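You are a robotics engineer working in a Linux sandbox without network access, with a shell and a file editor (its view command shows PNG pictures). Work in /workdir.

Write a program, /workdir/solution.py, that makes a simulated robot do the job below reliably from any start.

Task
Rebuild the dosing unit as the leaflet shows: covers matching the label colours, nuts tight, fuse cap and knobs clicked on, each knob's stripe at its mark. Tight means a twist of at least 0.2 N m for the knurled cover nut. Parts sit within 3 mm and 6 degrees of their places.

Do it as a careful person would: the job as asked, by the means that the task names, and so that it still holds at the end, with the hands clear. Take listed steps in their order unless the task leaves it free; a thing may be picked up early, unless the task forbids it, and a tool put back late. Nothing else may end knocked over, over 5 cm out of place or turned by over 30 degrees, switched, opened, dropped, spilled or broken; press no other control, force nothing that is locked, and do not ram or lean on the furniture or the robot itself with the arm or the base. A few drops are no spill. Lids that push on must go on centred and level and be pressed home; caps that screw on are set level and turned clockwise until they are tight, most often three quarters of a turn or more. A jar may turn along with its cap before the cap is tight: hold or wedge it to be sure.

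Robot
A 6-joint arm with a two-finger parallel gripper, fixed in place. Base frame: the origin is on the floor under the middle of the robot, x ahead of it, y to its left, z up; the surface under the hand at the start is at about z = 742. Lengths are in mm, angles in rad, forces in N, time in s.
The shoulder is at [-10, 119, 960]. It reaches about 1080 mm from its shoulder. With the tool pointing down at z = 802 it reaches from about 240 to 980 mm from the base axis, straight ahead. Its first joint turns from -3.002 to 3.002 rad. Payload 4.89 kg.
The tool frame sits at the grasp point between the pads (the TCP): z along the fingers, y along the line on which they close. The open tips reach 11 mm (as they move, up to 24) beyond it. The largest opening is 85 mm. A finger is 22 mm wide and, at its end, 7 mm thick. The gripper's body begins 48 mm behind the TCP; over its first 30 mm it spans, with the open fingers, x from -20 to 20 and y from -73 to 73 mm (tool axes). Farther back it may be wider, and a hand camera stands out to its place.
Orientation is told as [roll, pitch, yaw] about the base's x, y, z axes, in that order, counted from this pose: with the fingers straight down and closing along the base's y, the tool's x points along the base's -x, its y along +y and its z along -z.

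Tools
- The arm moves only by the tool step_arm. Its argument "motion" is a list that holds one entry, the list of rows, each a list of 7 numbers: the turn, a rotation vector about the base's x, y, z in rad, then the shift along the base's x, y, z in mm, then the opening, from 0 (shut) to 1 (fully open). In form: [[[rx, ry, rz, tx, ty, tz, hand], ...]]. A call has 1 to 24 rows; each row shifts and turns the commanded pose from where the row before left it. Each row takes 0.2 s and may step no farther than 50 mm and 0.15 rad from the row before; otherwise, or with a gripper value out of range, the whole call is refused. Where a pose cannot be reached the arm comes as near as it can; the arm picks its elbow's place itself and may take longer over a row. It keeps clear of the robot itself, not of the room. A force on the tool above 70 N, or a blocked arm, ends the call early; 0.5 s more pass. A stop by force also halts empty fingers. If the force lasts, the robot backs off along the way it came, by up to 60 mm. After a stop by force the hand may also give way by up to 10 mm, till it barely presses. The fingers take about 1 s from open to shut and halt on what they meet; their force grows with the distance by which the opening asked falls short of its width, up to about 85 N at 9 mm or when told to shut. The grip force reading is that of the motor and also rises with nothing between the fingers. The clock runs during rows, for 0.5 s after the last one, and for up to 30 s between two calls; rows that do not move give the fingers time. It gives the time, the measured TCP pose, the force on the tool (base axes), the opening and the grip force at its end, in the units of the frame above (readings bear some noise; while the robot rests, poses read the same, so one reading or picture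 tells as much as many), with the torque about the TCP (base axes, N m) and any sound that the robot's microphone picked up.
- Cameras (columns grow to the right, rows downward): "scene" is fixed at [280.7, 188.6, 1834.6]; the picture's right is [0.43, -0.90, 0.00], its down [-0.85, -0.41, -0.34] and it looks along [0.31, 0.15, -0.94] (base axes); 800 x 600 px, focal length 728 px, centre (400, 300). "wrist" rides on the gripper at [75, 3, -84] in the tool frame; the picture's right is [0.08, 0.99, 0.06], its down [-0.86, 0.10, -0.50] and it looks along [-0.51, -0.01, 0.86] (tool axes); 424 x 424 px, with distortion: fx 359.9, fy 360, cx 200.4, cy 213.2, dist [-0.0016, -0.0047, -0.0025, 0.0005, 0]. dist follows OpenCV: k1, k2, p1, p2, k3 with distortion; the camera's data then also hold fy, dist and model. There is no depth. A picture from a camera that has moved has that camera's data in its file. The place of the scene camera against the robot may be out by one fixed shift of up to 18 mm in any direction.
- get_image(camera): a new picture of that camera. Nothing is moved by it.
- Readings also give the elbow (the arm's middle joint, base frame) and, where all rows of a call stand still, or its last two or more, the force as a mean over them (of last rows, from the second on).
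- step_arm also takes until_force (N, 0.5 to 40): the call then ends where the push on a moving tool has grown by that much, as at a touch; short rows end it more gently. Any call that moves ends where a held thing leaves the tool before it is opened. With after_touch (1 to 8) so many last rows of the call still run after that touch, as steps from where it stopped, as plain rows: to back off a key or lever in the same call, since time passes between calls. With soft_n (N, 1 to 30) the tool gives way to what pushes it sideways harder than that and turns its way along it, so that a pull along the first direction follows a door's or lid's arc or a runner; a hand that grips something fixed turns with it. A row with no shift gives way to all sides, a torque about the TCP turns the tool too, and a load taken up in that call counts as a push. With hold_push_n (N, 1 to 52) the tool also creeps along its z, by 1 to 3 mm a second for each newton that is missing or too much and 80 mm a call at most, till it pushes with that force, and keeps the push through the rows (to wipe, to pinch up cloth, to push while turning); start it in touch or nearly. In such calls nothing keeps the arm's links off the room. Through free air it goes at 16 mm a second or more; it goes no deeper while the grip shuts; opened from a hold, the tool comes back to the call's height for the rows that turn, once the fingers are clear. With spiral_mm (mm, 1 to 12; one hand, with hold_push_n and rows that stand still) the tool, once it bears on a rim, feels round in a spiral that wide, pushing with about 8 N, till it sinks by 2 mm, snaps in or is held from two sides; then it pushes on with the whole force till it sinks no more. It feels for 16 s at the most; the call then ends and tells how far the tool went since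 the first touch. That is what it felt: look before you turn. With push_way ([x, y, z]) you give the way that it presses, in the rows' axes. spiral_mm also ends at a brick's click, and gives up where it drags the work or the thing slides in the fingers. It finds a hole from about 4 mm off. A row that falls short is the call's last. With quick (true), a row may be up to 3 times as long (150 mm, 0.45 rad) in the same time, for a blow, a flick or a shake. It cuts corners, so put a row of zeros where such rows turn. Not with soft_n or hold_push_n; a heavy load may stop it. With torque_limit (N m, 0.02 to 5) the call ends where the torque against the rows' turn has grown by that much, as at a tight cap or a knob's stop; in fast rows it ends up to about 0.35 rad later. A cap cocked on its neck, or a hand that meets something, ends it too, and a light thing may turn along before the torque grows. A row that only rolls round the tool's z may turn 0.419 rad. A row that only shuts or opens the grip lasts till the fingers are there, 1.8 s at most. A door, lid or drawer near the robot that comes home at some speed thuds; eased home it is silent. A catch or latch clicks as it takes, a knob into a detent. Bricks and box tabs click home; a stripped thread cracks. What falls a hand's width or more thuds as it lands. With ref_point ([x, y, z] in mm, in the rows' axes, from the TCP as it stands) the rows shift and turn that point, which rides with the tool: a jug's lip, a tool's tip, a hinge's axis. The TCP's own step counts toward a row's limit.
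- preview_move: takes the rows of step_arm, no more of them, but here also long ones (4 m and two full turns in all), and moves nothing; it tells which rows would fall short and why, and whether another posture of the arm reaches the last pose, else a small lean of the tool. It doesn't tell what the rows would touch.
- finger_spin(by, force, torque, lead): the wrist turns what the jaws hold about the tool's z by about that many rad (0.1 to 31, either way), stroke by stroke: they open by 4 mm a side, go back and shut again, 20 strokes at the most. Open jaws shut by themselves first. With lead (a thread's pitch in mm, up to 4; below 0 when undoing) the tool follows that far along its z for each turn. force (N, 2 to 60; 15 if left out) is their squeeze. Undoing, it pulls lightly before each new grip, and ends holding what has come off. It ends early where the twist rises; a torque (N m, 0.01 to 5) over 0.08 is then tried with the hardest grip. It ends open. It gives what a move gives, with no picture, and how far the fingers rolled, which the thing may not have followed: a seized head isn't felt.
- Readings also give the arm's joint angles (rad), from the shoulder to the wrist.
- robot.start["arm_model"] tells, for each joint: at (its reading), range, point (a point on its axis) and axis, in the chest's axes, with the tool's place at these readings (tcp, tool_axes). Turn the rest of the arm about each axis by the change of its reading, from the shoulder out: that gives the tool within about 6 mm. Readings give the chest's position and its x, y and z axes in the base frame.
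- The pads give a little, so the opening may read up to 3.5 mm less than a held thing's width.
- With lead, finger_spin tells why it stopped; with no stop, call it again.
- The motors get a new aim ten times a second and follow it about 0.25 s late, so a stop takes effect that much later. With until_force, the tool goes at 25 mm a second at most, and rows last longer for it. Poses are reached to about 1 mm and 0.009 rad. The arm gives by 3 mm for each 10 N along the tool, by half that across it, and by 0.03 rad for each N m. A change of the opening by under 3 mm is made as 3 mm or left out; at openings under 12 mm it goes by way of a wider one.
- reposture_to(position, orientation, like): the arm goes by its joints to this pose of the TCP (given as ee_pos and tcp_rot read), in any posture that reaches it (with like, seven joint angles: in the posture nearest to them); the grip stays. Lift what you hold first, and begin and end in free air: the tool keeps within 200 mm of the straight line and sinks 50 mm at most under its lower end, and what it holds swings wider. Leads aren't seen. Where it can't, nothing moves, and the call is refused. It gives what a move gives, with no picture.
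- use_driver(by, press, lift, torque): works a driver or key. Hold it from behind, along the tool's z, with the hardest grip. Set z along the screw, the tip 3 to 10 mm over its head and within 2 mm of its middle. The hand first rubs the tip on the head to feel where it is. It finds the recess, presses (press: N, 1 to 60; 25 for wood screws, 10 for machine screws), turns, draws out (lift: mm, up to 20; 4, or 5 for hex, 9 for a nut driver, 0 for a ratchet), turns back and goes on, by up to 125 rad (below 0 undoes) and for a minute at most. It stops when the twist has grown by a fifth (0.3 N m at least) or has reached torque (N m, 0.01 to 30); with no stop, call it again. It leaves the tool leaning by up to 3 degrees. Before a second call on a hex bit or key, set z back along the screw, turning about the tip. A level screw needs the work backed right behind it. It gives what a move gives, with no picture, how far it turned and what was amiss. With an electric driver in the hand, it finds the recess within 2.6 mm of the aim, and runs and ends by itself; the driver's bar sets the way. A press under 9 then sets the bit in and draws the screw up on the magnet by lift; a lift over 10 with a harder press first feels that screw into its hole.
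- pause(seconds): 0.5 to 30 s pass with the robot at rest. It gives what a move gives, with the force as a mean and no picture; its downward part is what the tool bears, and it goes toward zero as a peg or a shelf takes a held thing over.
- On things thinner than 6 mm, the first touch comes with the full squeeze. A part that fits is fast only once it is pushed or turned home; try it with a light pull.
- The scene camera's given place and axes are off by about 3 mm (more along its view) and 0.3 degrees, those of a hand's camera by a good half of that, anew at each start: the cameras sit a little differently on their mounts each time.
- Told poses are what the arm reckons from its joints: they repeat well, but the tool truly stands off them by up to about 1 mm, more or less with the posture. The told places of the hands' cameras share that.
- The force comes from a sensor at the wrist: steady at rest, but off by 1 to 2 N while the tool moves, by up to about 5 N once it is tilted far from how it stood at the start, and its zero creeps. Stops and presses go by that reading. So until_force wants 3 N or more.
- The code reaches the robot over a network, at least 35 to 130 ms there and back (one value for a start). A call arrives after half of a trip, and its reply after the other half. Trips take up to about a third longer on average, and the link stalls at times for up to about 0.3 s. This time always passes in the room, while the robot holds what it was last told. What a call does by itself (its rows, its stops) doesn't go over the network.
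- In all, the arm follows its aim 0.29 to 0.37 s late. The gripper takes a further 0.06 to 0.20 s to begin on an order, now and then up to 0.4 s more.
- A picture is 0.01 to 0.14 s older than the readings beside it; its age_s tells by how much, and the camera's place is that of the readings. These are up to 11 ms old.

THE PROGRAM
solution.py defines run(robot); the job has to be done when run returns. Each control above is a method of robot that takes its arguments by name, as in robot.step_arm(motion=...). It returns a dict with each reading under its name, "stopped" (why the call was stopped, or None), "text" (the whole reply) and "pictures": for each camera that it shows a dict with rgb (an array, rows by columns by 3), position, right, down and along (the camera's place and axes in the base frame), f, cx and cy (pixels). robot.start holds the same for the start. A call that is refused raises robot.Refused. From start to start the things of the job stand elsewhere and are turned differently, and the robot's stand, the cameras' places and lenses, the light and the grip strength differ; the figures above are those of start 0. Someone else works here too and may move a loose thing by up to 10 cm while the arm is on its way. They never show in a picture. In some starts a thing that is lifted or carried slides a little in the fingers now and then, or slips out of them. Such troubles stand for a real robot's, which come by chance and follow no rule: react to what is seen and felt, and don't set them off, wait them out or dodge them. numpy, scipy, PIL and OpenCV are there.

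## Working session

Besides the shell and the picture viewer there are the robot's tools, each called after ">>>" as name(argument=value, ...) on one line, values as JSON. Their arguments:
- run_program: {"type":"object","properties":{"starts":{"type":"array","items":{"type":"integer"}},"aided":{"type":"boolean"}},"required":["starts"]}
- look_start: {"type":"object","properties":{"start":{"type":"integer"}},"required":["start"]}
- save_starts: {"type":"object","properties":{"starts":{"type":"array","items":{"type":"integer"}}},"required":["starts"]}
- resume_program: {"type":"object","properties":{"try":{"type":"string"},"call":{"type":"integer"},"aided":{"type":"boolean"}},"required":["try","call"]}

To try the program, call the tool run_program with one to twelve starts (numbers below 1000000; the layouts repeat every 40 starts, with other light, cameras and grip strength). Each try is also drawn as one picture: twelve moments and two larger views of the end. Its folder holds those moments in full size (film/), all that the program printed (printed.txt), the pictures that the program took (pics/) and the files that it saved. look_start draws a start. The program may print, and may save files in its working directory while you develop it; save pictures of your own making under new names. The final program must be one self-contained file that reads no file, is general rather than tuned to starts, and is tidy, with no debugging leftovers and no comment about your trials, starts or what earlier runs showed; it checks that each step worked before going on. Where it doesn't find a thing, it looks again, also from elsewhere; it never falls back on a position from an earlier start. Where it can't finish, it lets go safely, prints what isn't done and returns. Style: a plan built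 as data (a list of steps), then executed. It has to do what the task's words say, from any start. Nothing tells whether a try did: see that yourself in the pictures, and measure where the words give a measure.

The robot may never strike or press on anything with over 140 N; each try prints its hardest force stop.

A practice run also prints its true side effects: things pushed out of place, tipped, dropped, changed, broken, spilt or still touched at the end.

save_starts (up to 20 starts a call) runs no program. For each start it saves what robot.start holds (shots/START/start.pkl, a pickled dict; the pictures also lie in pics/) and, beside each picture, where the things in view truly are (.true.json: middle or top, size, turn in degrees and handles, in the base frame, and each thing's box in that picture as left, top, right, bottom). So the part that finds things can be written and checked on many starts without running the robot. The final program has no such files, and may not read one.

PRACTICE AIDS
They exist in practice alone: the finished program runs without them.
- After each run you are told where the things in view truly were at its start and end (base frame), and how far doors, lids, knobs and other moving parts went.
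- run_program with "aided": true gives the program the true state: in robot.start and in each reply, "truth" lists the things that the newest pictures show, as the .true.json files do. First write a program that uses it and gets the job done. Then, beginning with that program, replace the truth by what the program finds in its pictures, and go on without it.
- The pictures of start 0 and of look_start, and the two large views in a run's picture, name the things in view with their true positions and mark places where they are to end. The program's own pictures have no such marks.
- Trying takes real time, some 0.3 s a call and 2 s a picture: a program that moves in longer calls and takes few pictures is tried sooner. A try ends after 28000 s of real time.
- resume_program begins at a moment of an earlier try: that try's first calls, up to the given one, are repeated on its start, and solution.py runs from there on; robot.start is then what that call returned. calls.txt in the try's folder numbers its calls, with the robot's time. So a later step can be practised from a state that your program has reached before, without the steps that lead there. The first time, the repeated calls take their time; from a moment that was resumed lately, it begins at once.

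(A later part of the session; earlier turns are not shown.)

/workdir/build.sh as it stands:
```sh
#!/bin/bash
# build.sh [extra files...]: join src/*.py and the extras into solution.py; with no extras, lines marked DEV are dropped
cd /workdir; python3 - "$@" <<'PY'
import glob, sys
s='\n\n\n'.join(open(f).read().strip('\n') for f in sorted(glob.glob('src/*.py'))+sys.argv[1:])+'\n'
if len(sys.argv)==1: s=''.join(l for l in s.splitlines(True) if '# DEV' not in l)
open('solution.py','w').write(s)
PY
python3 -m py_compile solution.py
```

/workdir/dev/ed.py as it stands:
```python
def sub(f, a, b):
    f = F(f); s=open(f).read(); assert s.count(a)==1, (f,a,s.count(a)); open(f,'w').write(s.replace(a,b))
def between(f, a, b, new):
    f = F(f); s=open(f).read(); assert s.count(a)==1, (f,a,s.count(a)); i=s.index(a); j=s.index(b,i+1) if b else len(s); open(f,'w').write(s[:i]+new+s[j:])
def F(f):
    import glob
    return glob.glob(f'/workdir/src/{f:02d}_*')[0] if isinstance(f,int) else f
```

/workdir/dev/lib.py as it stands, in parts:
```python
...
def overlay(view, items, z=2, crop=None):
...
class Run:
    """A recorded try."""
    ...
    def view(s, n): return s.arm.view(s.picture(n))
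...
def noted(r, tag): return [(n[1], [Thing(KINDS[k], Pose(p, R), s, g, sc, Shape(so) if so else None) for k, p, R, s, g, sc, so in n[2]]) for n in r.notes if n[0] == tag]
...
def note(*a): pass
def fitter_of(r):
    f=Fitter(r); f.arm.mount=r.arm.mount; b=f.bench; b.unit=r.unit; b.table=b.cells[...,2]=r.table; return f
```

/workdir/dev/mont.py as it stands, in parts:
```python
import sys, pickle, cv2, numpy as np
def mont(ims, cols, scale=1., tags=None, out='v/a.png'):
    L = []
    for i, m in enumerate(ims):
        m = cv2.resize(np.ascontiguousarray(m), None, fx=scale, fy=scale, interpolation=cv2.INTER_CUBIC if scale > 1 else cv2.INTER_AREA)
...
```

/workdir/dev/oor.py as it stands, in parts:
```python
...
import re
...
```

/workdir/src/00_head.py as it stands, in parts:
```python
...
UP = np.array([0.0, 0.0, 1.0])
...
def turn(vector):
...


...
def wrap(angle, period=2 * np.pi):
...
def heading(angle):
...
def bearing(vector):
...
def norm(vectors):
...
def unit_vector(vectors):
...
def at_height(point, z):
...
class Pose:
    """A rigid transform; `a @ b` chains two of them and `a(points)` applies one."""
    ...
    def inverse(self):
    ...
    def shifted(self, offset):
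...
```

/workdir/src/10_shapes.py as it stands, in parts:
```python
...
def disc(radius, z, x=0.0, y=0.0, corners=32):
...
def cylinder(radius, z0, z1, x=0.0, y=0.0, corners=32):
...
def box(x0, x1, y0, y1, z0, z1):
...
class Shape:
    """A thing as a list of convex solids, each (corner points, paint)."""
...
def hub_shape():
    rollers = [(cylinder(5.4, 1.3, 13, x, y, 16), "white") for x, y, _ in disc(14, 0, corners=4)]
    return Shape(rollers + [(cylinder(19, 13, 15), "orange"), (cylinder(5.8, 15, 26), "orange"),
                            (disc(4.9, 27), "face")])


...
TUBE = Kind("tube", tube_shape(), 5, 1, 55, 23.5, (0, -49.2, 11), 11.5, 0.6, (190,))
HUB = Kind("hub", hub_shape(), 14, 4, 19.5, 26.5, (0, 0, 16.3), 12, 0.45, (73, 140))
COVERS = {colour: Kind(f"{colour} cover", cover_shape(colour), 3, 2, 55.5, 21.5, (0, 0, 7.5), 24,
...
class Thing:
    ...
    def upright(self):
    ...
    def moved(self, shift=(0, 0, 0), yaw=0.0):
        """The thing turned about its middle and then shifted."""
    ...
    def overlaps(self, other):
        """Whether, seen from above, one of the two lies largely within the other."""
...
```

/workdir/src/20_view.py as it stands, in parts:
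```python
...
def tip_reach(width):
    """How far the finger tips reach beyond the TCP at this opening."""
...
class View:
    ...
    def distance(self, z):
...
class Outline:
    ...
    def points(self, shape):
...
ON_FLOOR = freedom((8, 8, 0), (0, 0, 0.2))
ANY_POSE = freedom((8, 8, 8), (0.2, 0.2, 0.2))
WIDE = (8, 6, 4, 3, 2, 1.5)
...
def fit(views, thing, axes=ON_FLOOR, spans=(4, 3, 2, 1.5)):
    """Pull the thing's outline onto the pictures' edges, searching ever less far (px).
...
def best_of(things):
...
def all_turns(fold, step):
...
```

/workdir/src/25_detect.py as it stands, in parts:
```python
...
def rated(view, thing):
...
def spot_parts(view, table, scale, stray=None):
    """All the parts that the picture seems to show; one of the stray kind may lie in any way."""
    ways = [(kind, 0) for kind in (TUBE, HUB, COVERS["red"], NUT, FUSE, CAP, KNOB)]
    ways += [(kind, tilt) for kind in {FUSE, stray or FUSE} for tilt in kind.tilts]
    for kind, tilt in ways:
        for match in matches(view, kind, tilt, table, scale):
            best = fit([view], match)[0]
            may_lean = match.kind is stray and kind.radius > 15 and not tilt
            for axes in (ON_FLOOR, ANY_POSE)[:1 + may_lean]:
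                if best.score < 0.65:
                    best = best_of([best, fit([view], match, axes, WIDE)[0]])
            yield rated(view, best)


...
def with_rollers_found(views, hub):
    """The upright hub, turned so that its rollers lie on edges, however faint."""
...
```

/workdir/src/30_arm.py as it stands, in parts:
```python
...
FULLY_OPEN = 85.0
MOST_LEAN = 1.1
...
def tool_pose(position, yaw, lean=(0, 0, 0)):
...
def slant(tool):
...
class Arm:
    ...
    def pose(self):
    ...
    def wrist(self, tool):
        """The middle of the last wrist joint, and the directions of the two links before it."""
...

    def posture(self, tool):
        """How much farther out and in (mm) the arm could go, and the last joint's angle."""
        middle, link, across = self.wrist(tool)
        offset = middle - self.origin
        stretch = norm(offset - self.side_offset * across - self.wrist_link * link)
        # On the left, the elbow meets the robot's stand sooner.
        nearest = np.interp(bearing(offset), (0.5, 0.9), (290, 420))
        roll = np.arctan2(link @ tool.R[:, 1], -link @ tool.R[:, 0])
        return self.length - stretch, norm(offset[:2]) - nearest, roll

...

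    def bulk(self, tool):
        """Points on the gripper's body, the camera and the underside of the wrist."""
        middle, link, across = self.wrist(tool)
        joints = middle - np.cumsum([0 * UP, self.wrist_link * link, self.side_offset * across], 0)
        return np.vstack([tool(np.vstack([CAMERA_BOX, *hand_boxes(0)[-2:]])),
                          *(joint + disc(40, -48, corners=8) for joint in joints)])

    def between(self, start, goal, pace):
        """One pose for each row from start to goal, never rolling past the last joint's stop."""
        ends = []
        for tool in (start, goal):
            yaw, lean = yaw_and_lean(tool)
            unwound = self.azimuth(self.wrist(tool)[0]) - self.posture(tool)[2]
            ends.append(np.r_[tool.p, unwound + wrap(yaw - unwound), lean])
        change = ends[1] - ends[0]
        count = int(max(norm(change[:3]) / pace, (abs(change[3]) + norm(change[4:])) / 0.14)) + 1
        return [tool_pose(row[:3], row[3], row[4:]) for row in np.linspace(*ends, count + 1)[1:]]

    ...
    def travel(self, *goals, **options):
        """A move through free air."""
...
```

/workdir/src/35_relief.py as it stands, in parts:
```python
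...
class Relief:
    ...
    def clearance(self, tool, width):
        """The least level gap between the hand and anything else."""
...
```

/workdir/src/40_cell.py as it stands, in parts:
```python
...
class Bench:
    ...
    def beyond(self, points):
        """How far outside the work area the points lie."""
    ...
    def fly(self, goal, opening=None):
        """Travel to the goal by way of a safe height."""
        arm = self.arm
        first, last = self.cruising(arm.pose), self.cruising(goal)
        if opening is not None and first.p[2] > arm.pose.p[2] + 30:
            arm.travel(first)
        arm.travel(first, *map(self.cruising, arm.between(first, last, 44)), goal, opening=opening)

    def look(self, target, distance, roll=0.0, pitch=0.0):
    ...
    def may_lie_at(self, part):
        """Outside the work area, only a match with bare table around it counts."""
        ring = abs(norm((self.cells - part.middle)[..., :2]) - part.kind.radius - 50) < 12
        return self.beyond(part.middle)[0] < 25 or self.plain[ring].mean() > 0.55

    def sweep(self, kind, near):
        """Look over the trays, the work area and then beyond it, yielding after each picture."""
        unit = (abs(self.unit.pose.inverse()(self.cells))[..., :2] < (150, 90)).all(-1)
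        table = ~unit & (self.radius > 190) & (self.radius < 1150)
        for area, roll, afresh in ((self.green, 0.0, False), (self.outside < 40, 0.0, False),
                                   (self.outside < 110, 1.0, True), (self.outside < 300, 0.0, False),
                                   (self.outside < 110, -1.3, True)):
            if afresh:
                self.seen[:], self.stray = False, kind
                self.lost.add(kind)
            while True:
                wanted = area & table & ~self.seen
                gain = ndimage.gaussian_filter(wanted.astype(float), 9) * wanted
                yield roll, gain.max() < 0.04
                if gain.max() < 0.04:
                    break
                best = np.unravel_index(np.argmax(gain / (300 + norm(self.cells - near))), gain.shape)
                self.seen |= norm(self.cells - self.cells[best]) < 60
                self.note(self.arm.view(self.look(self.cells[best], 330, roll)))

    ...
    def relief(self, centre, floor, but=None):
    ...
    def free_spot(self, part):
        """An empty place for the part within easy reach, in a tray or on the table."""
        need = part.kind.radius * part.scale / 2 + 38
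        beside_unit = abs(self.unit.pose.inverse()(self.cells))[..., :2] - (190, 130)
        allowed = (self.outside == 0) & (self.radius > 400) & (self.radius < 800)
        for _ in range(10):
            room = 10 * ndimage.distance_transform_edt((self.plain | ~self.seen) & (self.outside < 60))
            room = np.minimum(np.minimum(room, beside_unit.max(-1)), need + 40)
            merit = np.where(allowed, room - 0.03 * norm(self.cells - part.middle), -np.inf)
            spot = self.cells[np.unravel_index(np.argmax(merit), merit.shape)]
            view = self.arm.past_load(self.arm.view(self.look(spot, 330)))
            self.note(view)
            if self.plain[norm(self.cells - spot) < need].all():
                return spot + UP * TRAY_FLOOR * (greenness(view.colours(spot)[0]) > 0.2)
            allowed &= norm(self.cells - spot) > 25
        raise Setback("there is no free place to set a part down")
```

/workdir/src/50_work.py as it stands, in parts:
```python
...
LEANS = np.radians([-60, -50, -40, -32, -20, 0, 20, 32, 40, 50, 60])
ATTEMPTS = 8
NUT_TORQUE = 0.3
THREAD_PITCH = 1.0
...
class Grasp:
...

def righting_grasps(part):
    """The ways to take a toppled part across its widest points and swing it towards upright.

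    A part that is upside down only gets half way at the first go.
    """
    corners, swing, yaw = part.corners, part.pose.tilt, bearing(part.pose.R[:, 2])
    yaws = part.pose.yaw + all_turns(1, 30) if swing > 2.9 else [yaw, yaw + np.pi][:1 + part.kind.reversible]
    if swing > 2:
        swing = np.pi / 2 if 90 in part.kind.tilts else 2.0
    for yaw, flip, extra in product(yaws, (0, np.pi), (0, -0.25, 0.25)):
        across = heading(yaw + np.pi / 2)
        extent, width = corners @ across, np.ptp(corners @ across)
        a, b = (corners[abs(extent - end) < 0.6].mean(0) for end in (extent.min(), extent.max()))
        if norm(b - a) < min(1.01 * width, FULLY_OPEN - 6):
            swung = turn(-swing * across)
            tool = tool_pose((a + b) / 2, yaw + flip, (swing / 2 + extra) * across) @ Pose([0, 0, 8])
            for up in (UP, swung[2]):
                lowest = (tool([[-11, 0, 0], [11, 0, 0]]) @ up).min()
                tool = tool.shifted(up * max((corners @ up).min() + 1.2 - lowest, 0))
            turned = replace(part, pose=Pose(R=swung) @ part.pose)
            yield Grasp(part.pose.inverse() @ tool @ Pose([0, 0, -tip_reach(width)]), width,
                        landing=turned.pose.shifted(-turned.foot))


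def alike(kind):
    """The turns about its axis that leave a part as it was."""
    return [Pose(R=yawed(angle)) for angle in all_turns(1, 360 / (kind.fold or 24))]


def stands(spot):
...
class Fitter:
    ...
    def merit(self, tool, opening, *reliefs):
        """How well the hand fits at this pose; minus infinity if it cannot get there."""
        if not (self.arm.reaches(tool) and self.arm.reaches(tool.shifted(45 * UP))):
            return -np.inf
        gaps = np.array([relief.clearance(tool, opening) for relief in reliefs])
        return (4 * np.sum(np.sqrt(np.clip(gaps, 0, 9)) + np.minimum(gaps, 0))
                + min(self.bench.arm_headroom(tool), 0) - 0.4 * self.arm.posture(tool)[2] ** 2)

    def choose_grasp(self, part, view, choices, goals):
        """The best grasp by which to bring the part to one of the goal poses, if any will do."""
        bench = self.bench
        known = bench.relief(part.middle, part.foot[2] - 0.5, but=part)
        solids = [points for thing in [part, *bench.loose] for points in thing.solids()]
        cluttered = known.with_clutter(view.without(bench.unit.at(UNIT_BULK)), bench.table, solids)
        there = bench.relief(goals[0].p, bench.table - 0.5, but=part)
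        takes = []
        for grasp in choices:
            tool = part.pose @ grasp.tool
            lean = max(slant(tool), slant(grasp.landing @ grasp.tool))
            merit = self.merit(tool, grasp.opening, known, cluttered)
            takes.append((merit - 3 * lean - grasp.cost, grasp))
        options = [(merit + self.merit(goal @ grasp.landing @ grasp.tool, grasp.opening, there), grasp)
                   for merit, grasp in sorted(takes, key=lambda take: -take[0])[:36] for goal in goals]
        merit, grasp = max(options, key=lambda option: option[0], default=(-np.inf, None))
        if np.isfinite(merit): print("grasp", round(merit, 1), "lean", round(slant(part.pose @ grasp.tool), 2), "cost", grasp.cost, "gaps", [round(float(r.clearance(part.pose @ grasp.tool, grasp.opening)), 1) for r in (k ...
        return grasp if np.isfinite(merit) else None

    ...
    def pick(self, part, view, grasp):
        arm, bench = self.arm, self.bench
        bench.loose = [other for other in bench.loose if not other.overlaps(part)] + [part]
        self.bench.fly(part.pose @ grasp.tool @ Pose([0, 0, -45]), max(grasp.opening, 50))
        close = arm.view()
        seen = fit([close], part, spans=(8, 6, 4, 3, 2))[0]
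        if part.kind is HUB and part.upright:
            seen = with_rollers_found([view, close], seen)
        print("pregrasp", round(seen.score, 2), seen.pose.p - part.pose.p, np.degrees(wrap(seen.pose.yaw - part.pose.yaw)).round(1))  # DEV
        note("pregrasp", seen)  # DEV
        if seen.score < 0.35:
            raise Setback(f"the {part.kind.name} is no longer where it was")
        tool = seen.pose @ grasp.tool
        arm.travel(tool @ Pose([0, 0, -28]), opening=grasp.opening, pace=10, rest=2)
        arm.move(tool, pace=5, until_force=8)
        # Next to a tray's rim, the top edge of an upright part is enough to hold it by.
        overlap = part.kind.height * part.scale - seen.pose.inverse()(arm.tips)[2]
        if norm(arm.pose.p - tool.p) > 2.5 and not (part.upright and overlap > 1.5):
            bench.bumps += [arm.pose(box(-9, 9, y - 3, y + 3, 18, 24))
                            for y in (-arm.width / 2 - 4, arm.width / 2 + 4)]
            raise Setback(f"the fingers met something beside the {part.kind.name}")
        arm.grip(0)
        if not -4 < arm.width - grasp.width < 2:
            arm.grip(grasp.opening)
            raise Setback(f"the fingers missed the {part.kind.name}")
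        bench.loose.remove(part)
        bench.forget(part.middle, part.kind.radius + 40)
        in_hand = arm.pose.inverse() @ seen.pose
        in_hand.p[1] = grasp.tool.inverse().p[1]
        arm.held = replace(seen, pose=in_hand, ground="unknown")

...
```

```bash
cd /workdir/dev; python3 - <<'E'
from ed import *
between(30,'    def posture(self, tool):','    def bulk(self',
'''    def roll(self, tool):
        """The last joint's angle."""
        link = self.wrist(tool)[1]
        return np.arctan2(link @ tool.R[:, 1], -link @ tool.R[:, 0])

    def shortfall(self, tool):
        """The level shift that would bring the pose within reach."""
        middle, link, across = self.wrist(tool)
        offset = middle - self.origin
        stretch = norm(offset - self.side_offset * across - self.wrist_link * link)
        # Close by and far round to either side, the elbow meets the robot's stand.
        direction = np.clip(bearing(offset), -1.3, 2.1)
        nearest = np.interp(direction, (0.5, 0.9, 1.6, 2.1), (295, 425, 425, 510))
        radius = max(norm(offset[:2]) + min(self.length - 5 - stretch, 0), nearest)
        return radius * heading(direction) - at_height(offset, 0)

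    def reaches(self, tool):
        return (norm(self.shortfall(tool)) < 1 and abs(self.roll(tool)) < self.roll_limit
                and slant(tool) < MOST_LEAN)

    def within_reach(self, tool):
        for _ in range(30):
            shift = self.shortfall(tool)
            if norm(shift) < 1:
                break
            tool = tool.shifted(shift)
        return tool

''')
sub(30,'self.posture(tool)[2]','self.roll(tool)')
sub(50,'''        if not (self.arm.reaches(tool) and self.arm.reaches(tool.shifted(45 * UP))):
            return -np.inf
        gaps = np.array([relief.clearance(tool, opening) for relief in reliefs])
''','''        if not all(map(self.arm.reaches, (tool, tool.shifted(45 * UP), tool @ STAND_OFF))):
            return -np.inf
        gaps = np.array([relief.clearance(tool, opening) for relief in reliefs])
        if gaps[0] < -4:
            return -np.inf
''')
sub(50,'0.4 * self.arm.posture(tool)[2] ** 2','0.4 * self.arm.roll(tool) ** 2')
sub(50,'self.bench.fly(part.pose @ grasp.tool @ Pose([0, 0, -45]), max','bench.fly(part.pose @ grasp.tool @ STAND_OFF, max')
sub(50,'ATTEMPTS = 8\n','STAND_OFF = Pose([0, 0, -45])\nATTEMPTS = 8\n')
sub(40,'''        return self.beyond(part.middle)[0] < 25 or self.plain[ring].mean() > 0.55''','''        return self.beyond(part.middle)[0] < 25 or self.plain[ring].sum() > 0.55 * ring.sum()''')
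sub(40,'''        table = ~unit & (self.radius > 190) & (self.radius < 1150)
''','''        ahead = (self.cells - self.arm.origin) @ unit_vector(at_height(self.unit.pose.p, 0)) > 0
        table = ahead & ~unit & (self.radius > 190) & (self.radius < 1150)
''')
E
rm oor.py; cd ..; cat > dev/t_lean.py <<'E'
from lib import *
import time
object.__setattr__(HUB,'tilts',eval(sys.argv[1]))
ims=[]
for d,pos,ns in (('1017',(721,322,753),[273, 275, 336, 384, 417, 419]),('1018',(712,-86,764),[185, 295, 338, 380, 428, 482])):
  r=Run('runs/020_start'+d)
  for n in ns:
    v=r.view(n); t0=time.time()
    c=[p for p in spot_parts(v,r.table,r.scale,HUB) if p.kind is HUB]
    near=[p for p in c if norm(p.middle-pos)<25]; far=[p for p in c if norm(p.middle-pos)>=25]
    b=best_of(near)
    print(d,n,round(v.distance(r.table)),sorted([(round(p.score,2),round(np.degrees(p.pose.tilt))) for p in near])[::-1][:4],'false',sorted([(round(p.score,2),round(np.degrees(p.pose.tilt))) for p in far])[::-1][:2],round(time.time()-t0,1))
    ims.append(overlay(v,[b],3,35) if b else np.zeros((210,210,3),np.uint8))
cv2.imwrite('v/a.png',np.vstack([np.hstack(ims[:6]),np.hstack(ims[6:])])[...,::-1])
E
python3 dev/t_lean.py "(73,140)"; python3 dev/t_lean.py "(40,73,100,140)"
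```

```text
1017 273 265 [(0.32, 73), (0.26, 2), (0.16, 73), (0.15, 73)] false [(0.16, 140), (0.07, 73)] 3.1
1017 275 385 [(0.36, 73), (0.25, 10), (0.18, 73), (0.18, 73)] false [] 4.3
1017 336 341 [(0.36, 73), (0.21, 73), (0.21, 0), (0.18, 140)] false [] 3.6
1017 384 341 [(0.34, 73), (0.23, 0), (0.14, 140), (0.14, 73)] false [] 3.5
1017 417 266 [(0.3, 73), (0.23, 7), (0.14, 140), (0.1, 140)] false [] 2.8
1017 419 385 [(0.35, 73), (0.27, 73), (0.26, 7), (0.25, 73)] false [(0.3, 140), (0.3, 140)] 4.2
1018 185 342 [(0.19, 140), (0.17, 14), (0.15, 140), (0.15, 73)] false [(0.36, 73), (0.32, 140)] 3.8
1018 295 342 [(0.3, 73), (0.17, 73), (0.15, 140), (0.15, 140)] false [(0.41, 73), (0.36, 140)] 4.2
1018 338 343 [(0.31, 73), (0.15, 140), (0.14, 140), (0.13, 73)] false [(0.41, 73), (0.39, 73)] 4.2
1018 380 343 [(0.31, 73), (0.26, 140), (0.15, 140), (0.15, 73)] false [(0.37, 73), (0.37, 73)] 4.2
1018 428 343 [(0.31, 73), (0.29, 140), (0.16, 140), (0.16, 73)] false [(0.37, 73), (0.34, 140)] 4.3
1018 482 342 [(0.34, 73), (0.17, 73), (0.16, 140), (0.15, 73)] false [(0.39, 73), (0.37, 140)] 4.4
1017 273 265 [(0.44, 40), (0.32, 73), (0.29, 40), (0.26, 2)] false [(0.16, 140), (0.1, 100)] 4.6
1017 275 385 [(0.51, 40), (0.42, 40), (0.4, 40), (0.36, 73)] false [(0.26, 40)] 5.8
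1017 336 341 [(0.36, 73), (0.31, 40), (0.29, 40), (0.24, 40)] false [(0.03, 100)] 5.2
1017 384 341 [(0.37, 40), (0.34, 73), (0.3, 40), (0.26, 40)] false [(0.04, 100)] 5.1
1017 417 266 [(0.39, 40), (0.3, 73), (0.26, 100), (0.24, 40)] false [] 4.7
1017 419 385 [(0.48, 40), (0.35, 73), (0.27, 73), (0.26, 7)] false [(0.3, 140), (0.3, 140)] 6.1
1018 185 342 [(0.38, 100), (0.24, 40), (0.22, 100), (0.2, 100)] false [(0.36, 73), (0.32, 140)] 5.8
1018 295 342 [(0.3, 73), (0.28, 100), (0.19, 100), (0.17, 73)] false [(0.41, 73), (0.37, 40)] 6.4
1018 338 343 [(0.31, 73), (0.29, 100), (0.19, 100), (0.15, 140)] false [(0.41, 73), (0.39, 73)] 6.4
1018 380 343 [(0.32, 100), (0.31, 100), (0.31, 73), (0.26, 140)] false [(0.41, 40), (0.37, 73)] 6.3
1018 428 343 [(0.31, 73), (0.3, 100), (0.29, 140), (0.2, 100)] false [(0.4, 40), (0.37, 73)] 6.4
1018 482 342 [(0.34, 73), (0.33, 100), (0.3, 100), (0.17, 73)] false [(0.39, 73), (0.38, 40)] 6.3
```

View /workdir/v/a.png

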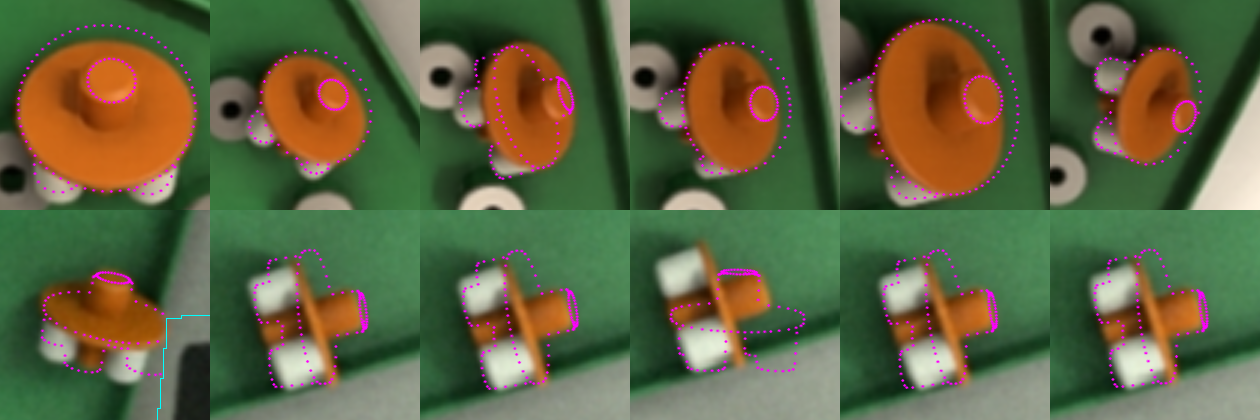

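```bash
cd /workdir/dev; python3 - <<'E'
from ed import *
between(25,'            best = fit([view], match)[0]','            yield rated',
'''            best = fit([view], match)[0]
            may_lean = match.kind is stray and kind.radius > 15
            for axes in (ON_FLOOR, ANY_POSE, ANY_POSE)[:1 + 2 * may_lean]:
                if best.score < 0.65:
                    match = fit([view], match, axes, WIDE)[0]
                    best = best_of([best, match])
''')
sub(10,'''    return Shape(rollers + [(cylinder(19, 13, 15), "orange"), (cylinder(5.8, 15, 26), "orange"),
                            (disc(4.9, 27), "face")])''','''    return Shape([*rollers, (box(-5, 5, -5, 5, 1.3, 13), "orange"), (cylinder(19, 13, 15), "orange"),
                  (cylinder(5.8, 15, 26), "orange"), (disc(4.9, 27), "face")])''')
E
cd ..; python3 dev/t_lean.py "(73,140)"; python3 dev/t_lean.py "(40,73,100,140)"
```

```text
1017 273 265 [(0.92, 52), (0.26, 1), (0.23, 169), (0.18, 74)] false [] 3.3
1017 275 385 [(0.78, 52), (0.32, 143), (0.31, 144), (0.31, 58)] false [] 4.6
1017 336 341 [(0.72, 53), (0.26, 127), (0.21, 52), (0.21, 0)] false [(0.15, 132)] 4.3
1017 384 341 [(0.66, 53), (0.25, 75), (0.25, 13), (0.2, 140)] false [] 3.7
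1017 417 266 [(0.83, 52), (0.26, 20), (0.15, 141), (0.14, 145)] false [] 3.0
1017 419 385 [(0.65, 51), (0.39, 70), (0.26, 11)] false [(0.32, 140), (0.3, 140)] 4.4
1018 185 342 [(0.34, 81), (0.24, 17), (0.23, 149), (0.21, 135)] false [(0.33, 145), (0.27, 145)] 4.3
1018 295 342 [(0.77, 85), (0.22, 70), (0.19, 132), (0.18, 141)] false [(0.5, 56), (0.46, 63)] 5.0
1018 338 343 [(0.81, 85), (0.21, 71), (0.2, 133), (0.16, 140)] false [(0.52, 58), (0.44, 63)] 5.0
1018 380 343 [(0.77, 85), (0.21, 139), (0.2, 132), (0.2, 68)] false [(0.49, 56), (0.38, 74)] 5.3
1018 428 343 [(0.76, 85), (0.27, 140), (0.22, 73), (0.2, 139)] false [(0.48, 57), (0.43, 63)] 5.6
1018 482 342 [(0.75, 85), (0.2, 138), (0.2, 69), (0.19, 133)] false [(0.5, 57), (0.38, 141)] 5.4
1017 273 265 [(0.92, 52), (0.91, 51), (0.49, 20), (0.28, 39)] false [] 5.4
1017 275 385 [(0.78, 52), (0.76, 51), (0.42, 40), (0.41, 40)] false [] 6.6
1017 336 341 [(0.72, 53), (0.71, 52), (0.71, 52), (0.41, 56)] false [(0.15, 132)] 6.4
1017 384 341 [(0.66, 53), (0.66, 52), (0.43, 55), (0.4, 55)] false [] 6.2
1017 417 266 [(0.83, 52), (0.82, 52), (0.42, 51), (0.33, 91)] false [] 5.5
1017 419 385 [(0.67, 50), (0.65, 51), (0.39, 70), (0.31, 36)] false [(0.32, 140), (0.3, 140)] 6.8
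1018 185 342 [(0.77, 89), (0.34, 81), (0.25, 40), (0.24, 17)] false [(0.33, 145), (0.27, 145)] 6.7
1018 295 342 [(0.77, 85), (0.72, 91), (0.36, 95), (0.32, 99)] false [(0.52, 55), (0.5, 56)] 9.8
1018 338 343 [(0.81, 85), (0.72, 91), (0.35, 95), (0.29, 99)] false [(0.52, 58), (0.51, 55)] 9.0
1018 380 343 [(0.77, 85), (0.75, 92), (0.39, 95), (0.31, 99)] false [(0.51, 56), (0.49, 56)] 7.7
1018 428 343 [(0.76, 85), (0.72, 91), (0.35, 95), (0.27, 140)] false [(0.52, 55), (0.48, 57)] 7.8
1018 482 342 [(0.75, 85), (0.72, 91), (0.37, 96), (0.32, 101)] false [(0.53, 54), (0.5, 57)] 7.6
```

View /workdir/v/a.png

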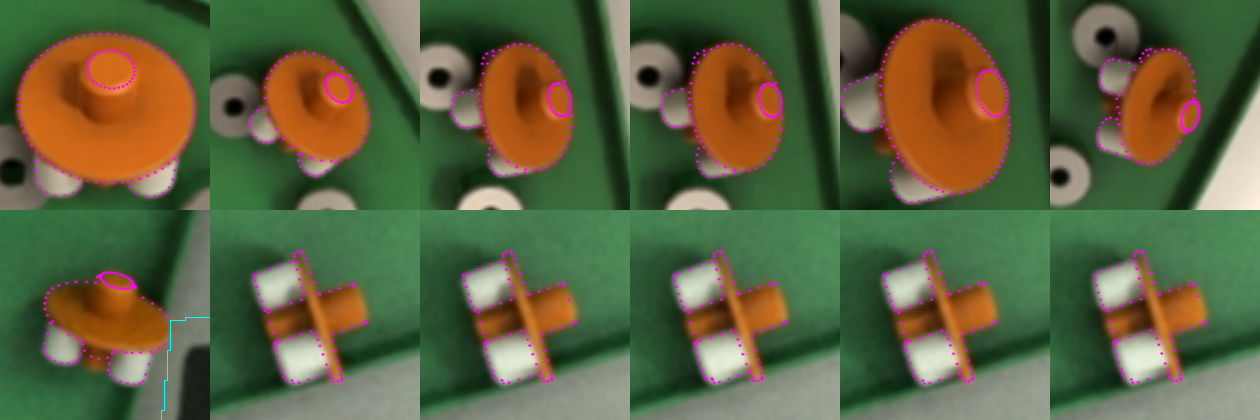

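```bash
cd /workdir; grep -n "box(-5, 5" src/10_shapes.py | cut -c1-80; grep -n "def shortfall" src/30_arm.py; cat > dev/t_boss.py <<'E'
from lib import *
old=Shape([s for i,s in enumerate(HUB.shape.solids) if i!=4])
R=[]
for d in sorted(glob.glob('runs/018*')):
    r=Run(d)
    for n,(h,) in noted(r,'pregrasp'):
        if h.kind is not HUB: continue
        m=max(k for k in r.pics if k<n); vs=[r.view(m),r.view(n)]
        T=min([t for t in r.log[n]['reply']['truth'] if 'hub' in t['name']],key=lambda t:norm(np.subtract(t['centre'],h.pose.p)),default=None)
        if not T: continue
        row=[]
        for sh in (old,HUB.shape):
            g=replace(h,shape=sh)
            f=[rated(v,fit([v],g)[0]) for v in vs]
            y=with_rollers_found(vs,f[1].moved(yaw=0.5))
            row+=[f[0].score,f[1].score,abs(np.degrees(wrap(y.pose.yaw-np.radians(T['yaw']),np.pi/2))),norm(f[1].pose.p-h.pose.p)]
        R.append(row)
R=np.array(R); print(len(R)); print(R.mean(0)); print(R.min(0)); print(R.max(0))
E
python3 dev/t_boss.py
```

```text
95:    return Shape([*rollers, (box(-5, 5, -5, 5, 1.3, 13), "orange"), (cylinder
86:    def shortfall(self, tool):
41
[0.83 0.76 0.87 0.08 0.83 0.76 0.87 0.08]
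[0.74 0.   0.01 0.   0.74 0.   0.01 0.  ]
[ 0.89  0.87 11.84  0.39  0.89  0.87 11.84  0.39]
```

```bash
cd /workdir/dev; python3 - <<'E'
from ed import *
sub(10,'0.45, (73, 140))','0.45, (73, 100, 140))')
between(50,'def righting_grasps(part):','        across = heading(yaw + np.pi / 2)\n        extent',
'''def righting_swings(part):
    """The ways (heading, swing, lean of the hand) to turn a toppled part towards upright.

    One that is upside down takes two goes; one in a tight corner is first moved as it lies.
    """
    tilt, yaw = part.pose.tilt, bearing(part.pose.R[:, 2])
    yaws = [yaw, yaw + np.pi][:1 + part.kind.reversible]
    if tilt > 2.9:
        yaws = part.pose.yaw + all_turns(1, 30)
    swings = [tilt] if tilt < 2 else [np.pi / 2] if 90 in part.kind.tilts else [np.pi / 2, 2.0]
    for yaw, swing, extra in product(yaws, swings, (0, -0.25, 0.25)):
        yield yaw, swing, swing / 2 + extra
    yield from product((yaws[0], yaws[0] + np.pi / 2), [0.0], LEANS)


def righting_grasps(part):
    """The ways to take a toppled part across its widest points."""
    corners = part.corners
    for (yaw, swing, lean), flip in product(righting_swings(part), (0, np.pi)):
''')
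sub(50,'(swing / 2 + extra) * across) @ Pose([0, 0, 8])','lean * across) @ Pose([0, 0, 8])')
sub(50,'''                        landing=turned.pose.shifted(-turned.foot))''','''                        -10 * swing, turned.pose.shifted(-turned.foot))''')
sub(40,'''        """Travel to the goal by way of a safe height."""''','''        """Travel at a safe height, and go down from there to the goal with care."""''')
sub(40,'''arm.between(first, last, 44)), goal, opening=opening)
''','''arm.between(first, last, 44)), opening=opening)
        if norm(goal.p - last.p) > 2:
            arm.travel(goal, until_force=15)
''')
sub(40,'''            merit = np.where(allowed, room - 0.03 * norm(self.cells - part.middle), -np.inf)
''','''            effort = 0.03 * norm(self.cells - part.middle) + 0.1 * abs(self.radius - 560)
            merit = np.where(allowed, room - effort, -np.inf)
''')
E
cd ..; cat > dev/t_right.py <<'E'
from lib import *
import io, contextlib
for d,ns in (('020_start1019',[342,1155,2312,2463,2648,2727]),('020_start1021',[1056]),('020_start1018',[1030,1200,1340]),('018_start1037',[10**5])):
    r=Run('runs/'+d); N=noted(r,'examined')
    for n0 in ns:
        c=[x for x in N if x[0]<=n0]
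        if not c: continue
        n,(p,)=c[-1]
        f=fitter_of(r); b=f.bench; b.stray=None
        vs=[r.view(k) for k in r.pics if k<=n][-3:]
        for v in vs[::-1]: b.note(v)
        b.loose=[o for o in b.loose if not o.overlaps(p)]+[p]
        spot=at_height(f.arm.origin+560*heading(bearing(p.middle-f.arm.origin)*0-0.6),r.table)
        print(d[-4:],n,p.kind.name,p.middle.round(),round(np.degrees(p.pose.tilt)),end=' ')
        g=f.choose_grasp(p,vs[0],righting_grasps(p),stands(spot))
        if not g: print('none')
E
python3 dev/t_right.py
```

```text
1019 342 hub [686. 472. 752.] 139 none
1019 1148 nut [643. -41. 746.] 90 grasp -9.7 lean 0.54 cost -15.707963267948966 gaps [50.0, -3.8]
1019 2306 fuse [ 715. -167.  745.] 90 grasp 11.3 lean 0.54 cost -15.707963267948966 gaps [15.7, 15.7]
1019 2463 fuse cap [ 896. -231.  753.] 90 grasp -49.1 lean 0.87 cost -0.0 gaps [48.6, -3.8]
1019 2648 knob [ 714. -295.  747.] 90 grasp -5.6 lean 0.87 cost -0.0 gaps [30.1, 10.5]
1019 2726 knob [ 714. -295.  747.] 90 grasp -6.2 lean 0.87 cost -0.0 gaps [25.6, 10.5]
1021 1056 nut [389. 388. 758.] 88 none
1018 1027 fuse [ 499. -117.  751.] 90 grasp 28.1 lean 0.87 cost -0.0 gaps [28.8, 3.3]
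1018 1193 knob [584. -19. 754.] 180 grasp 38.1 lean 0.54 cost -15.707963267948966 gaps [50.0, 4.1]
1018 1333 knob [ 776. -175.  758.] 90 grasp 25.2 lean 0.56 cost -0.0 gaps [50.0, 1.0]
```

```bash
cd /workdir/dev; python3 - <<'E'
from ed import *
sub(50,'''    yield from product((yaws[0], yaws[0] + np.pi / 2), [0.0], LEANS)''','''    yield from product(yaws[0] + all_turns(2, 22.5), [0.0], LEANS)''')
between(50,'    for (yaw, swing, lean), flip in product(righting_swings','def alike',
'''    for (yaw, swing, lean), flip, depth in product(righting_swings(part), (0, np.pi), (8, 3)):
        across, swung = heading(yaw + np.pi / 2), turn(swing * heading(yaw - np.pi / 2))
        extent, width = corners @ across, np.ptp(corners @ across)
        a, b = (corners[abs(extent - end) < 0.6].mean(0) for end in (extent.min(), extent.max()))
        skew = norm(b - a) / width - 1
        if skew < (0.01 if swing else 0.15) and width < FULLY_OPEN - 6:
            tool = tool_pose((a + b) / 2, yaw + flip, lean * across) @ Pose([0, 0, depth])
            for up in (UP, swung[2]):
                lowest = (tool([[-11, 0, 0], [11, 0, 0]]) @ up).min()
                tool = tool.shifted(up * max((corners @ up).min() + 1.2 - lowest, 0))
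            turned = replace(part, pose=Pose(R=swung) @ part.pose)
            along = abs(across @ part.pose.R[:, 2])
            cost = 30 * (skew + along * (1 - along)) - 10 * swing - depth / 2
            yield Grasp(part.pose.inverse() @ tool @ Pose([0, 0, -tip_reach(width)]), width, cost,
                        turned.pose.shifted(-turned.foot))


''')
sub(50,'''        if not -4 < arm.width - grasp.width < 2:''','''        if not (grasp.width - 4 if part.upright else 4) < arm.width < grasp.width + 2:''')
sub(50,'"cost", grasp.cost,','"cost", round(grasp.cost, 1),')
E
cd ..; time python3 dev/t_right.py
```

```text
1019 342 hub [686. 472. 752.] 139 grasp 16.5 lean 0.54 cost -17.4 gaps [2.3, 2.3]
1019 1148 nut [643. -41. 746.] 90 grasp -5.2 lean 0.54 cost -20.2 gaps [50.0, -3.8]
1019 2306 fuse [ 715. -167.  745.] 90 grasp 17.2 lean 0.54 cost -19.1 gaps [17.6, 17.6]
1019 2463 fuse cap [ 896. -231.  753.] 90 grasp -12.6 lean 0.87 cost 4.5 gaps [30.2, 9.0]
1019 2648 knob [ 714. -295.  747.] 90 grasp 1.1 lean 0.87 cost -2.2 gaps [33.5, 6.7]
1019 2726 knob [ 714. -295.  747.] 90 grasp 0.4 lean 0.87 cost -2.2 gaps [27.5, 6.7]
1021 1056 nut [389. 388. 758.] 88 grasp -153.5 lean 0.0 cost -1.1 gaps [6.7, 6.7]
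1018 1027 fuse [ 499. -117.  751.] 90 grasp 32.1 lean 0.87 cost -4.1 gaps [28.8, 3.3]
1018 1193 knob [584. -19. 754.] 180 grasp 42.8 lean 0.54 cost -20.4 gaps [50.0, 4.1]
1018 1333 knob [ 776. -175.  758.] 90 grasp 30.0 lean 0.56 cost -4.7 gaps [50.0, 1.0]
real	3m3.704s
user	3m7.457s
sys	0m9.658s
```

```bash
cd /workdir/dev; python3 - <<'E'
from ed import *
sub(50,'- 10 * swing - depth / 2','- 25 * swing - depth / 2')
E
cd ..; ./build.sh dev/wrap.py
```

```text
(no output)
```

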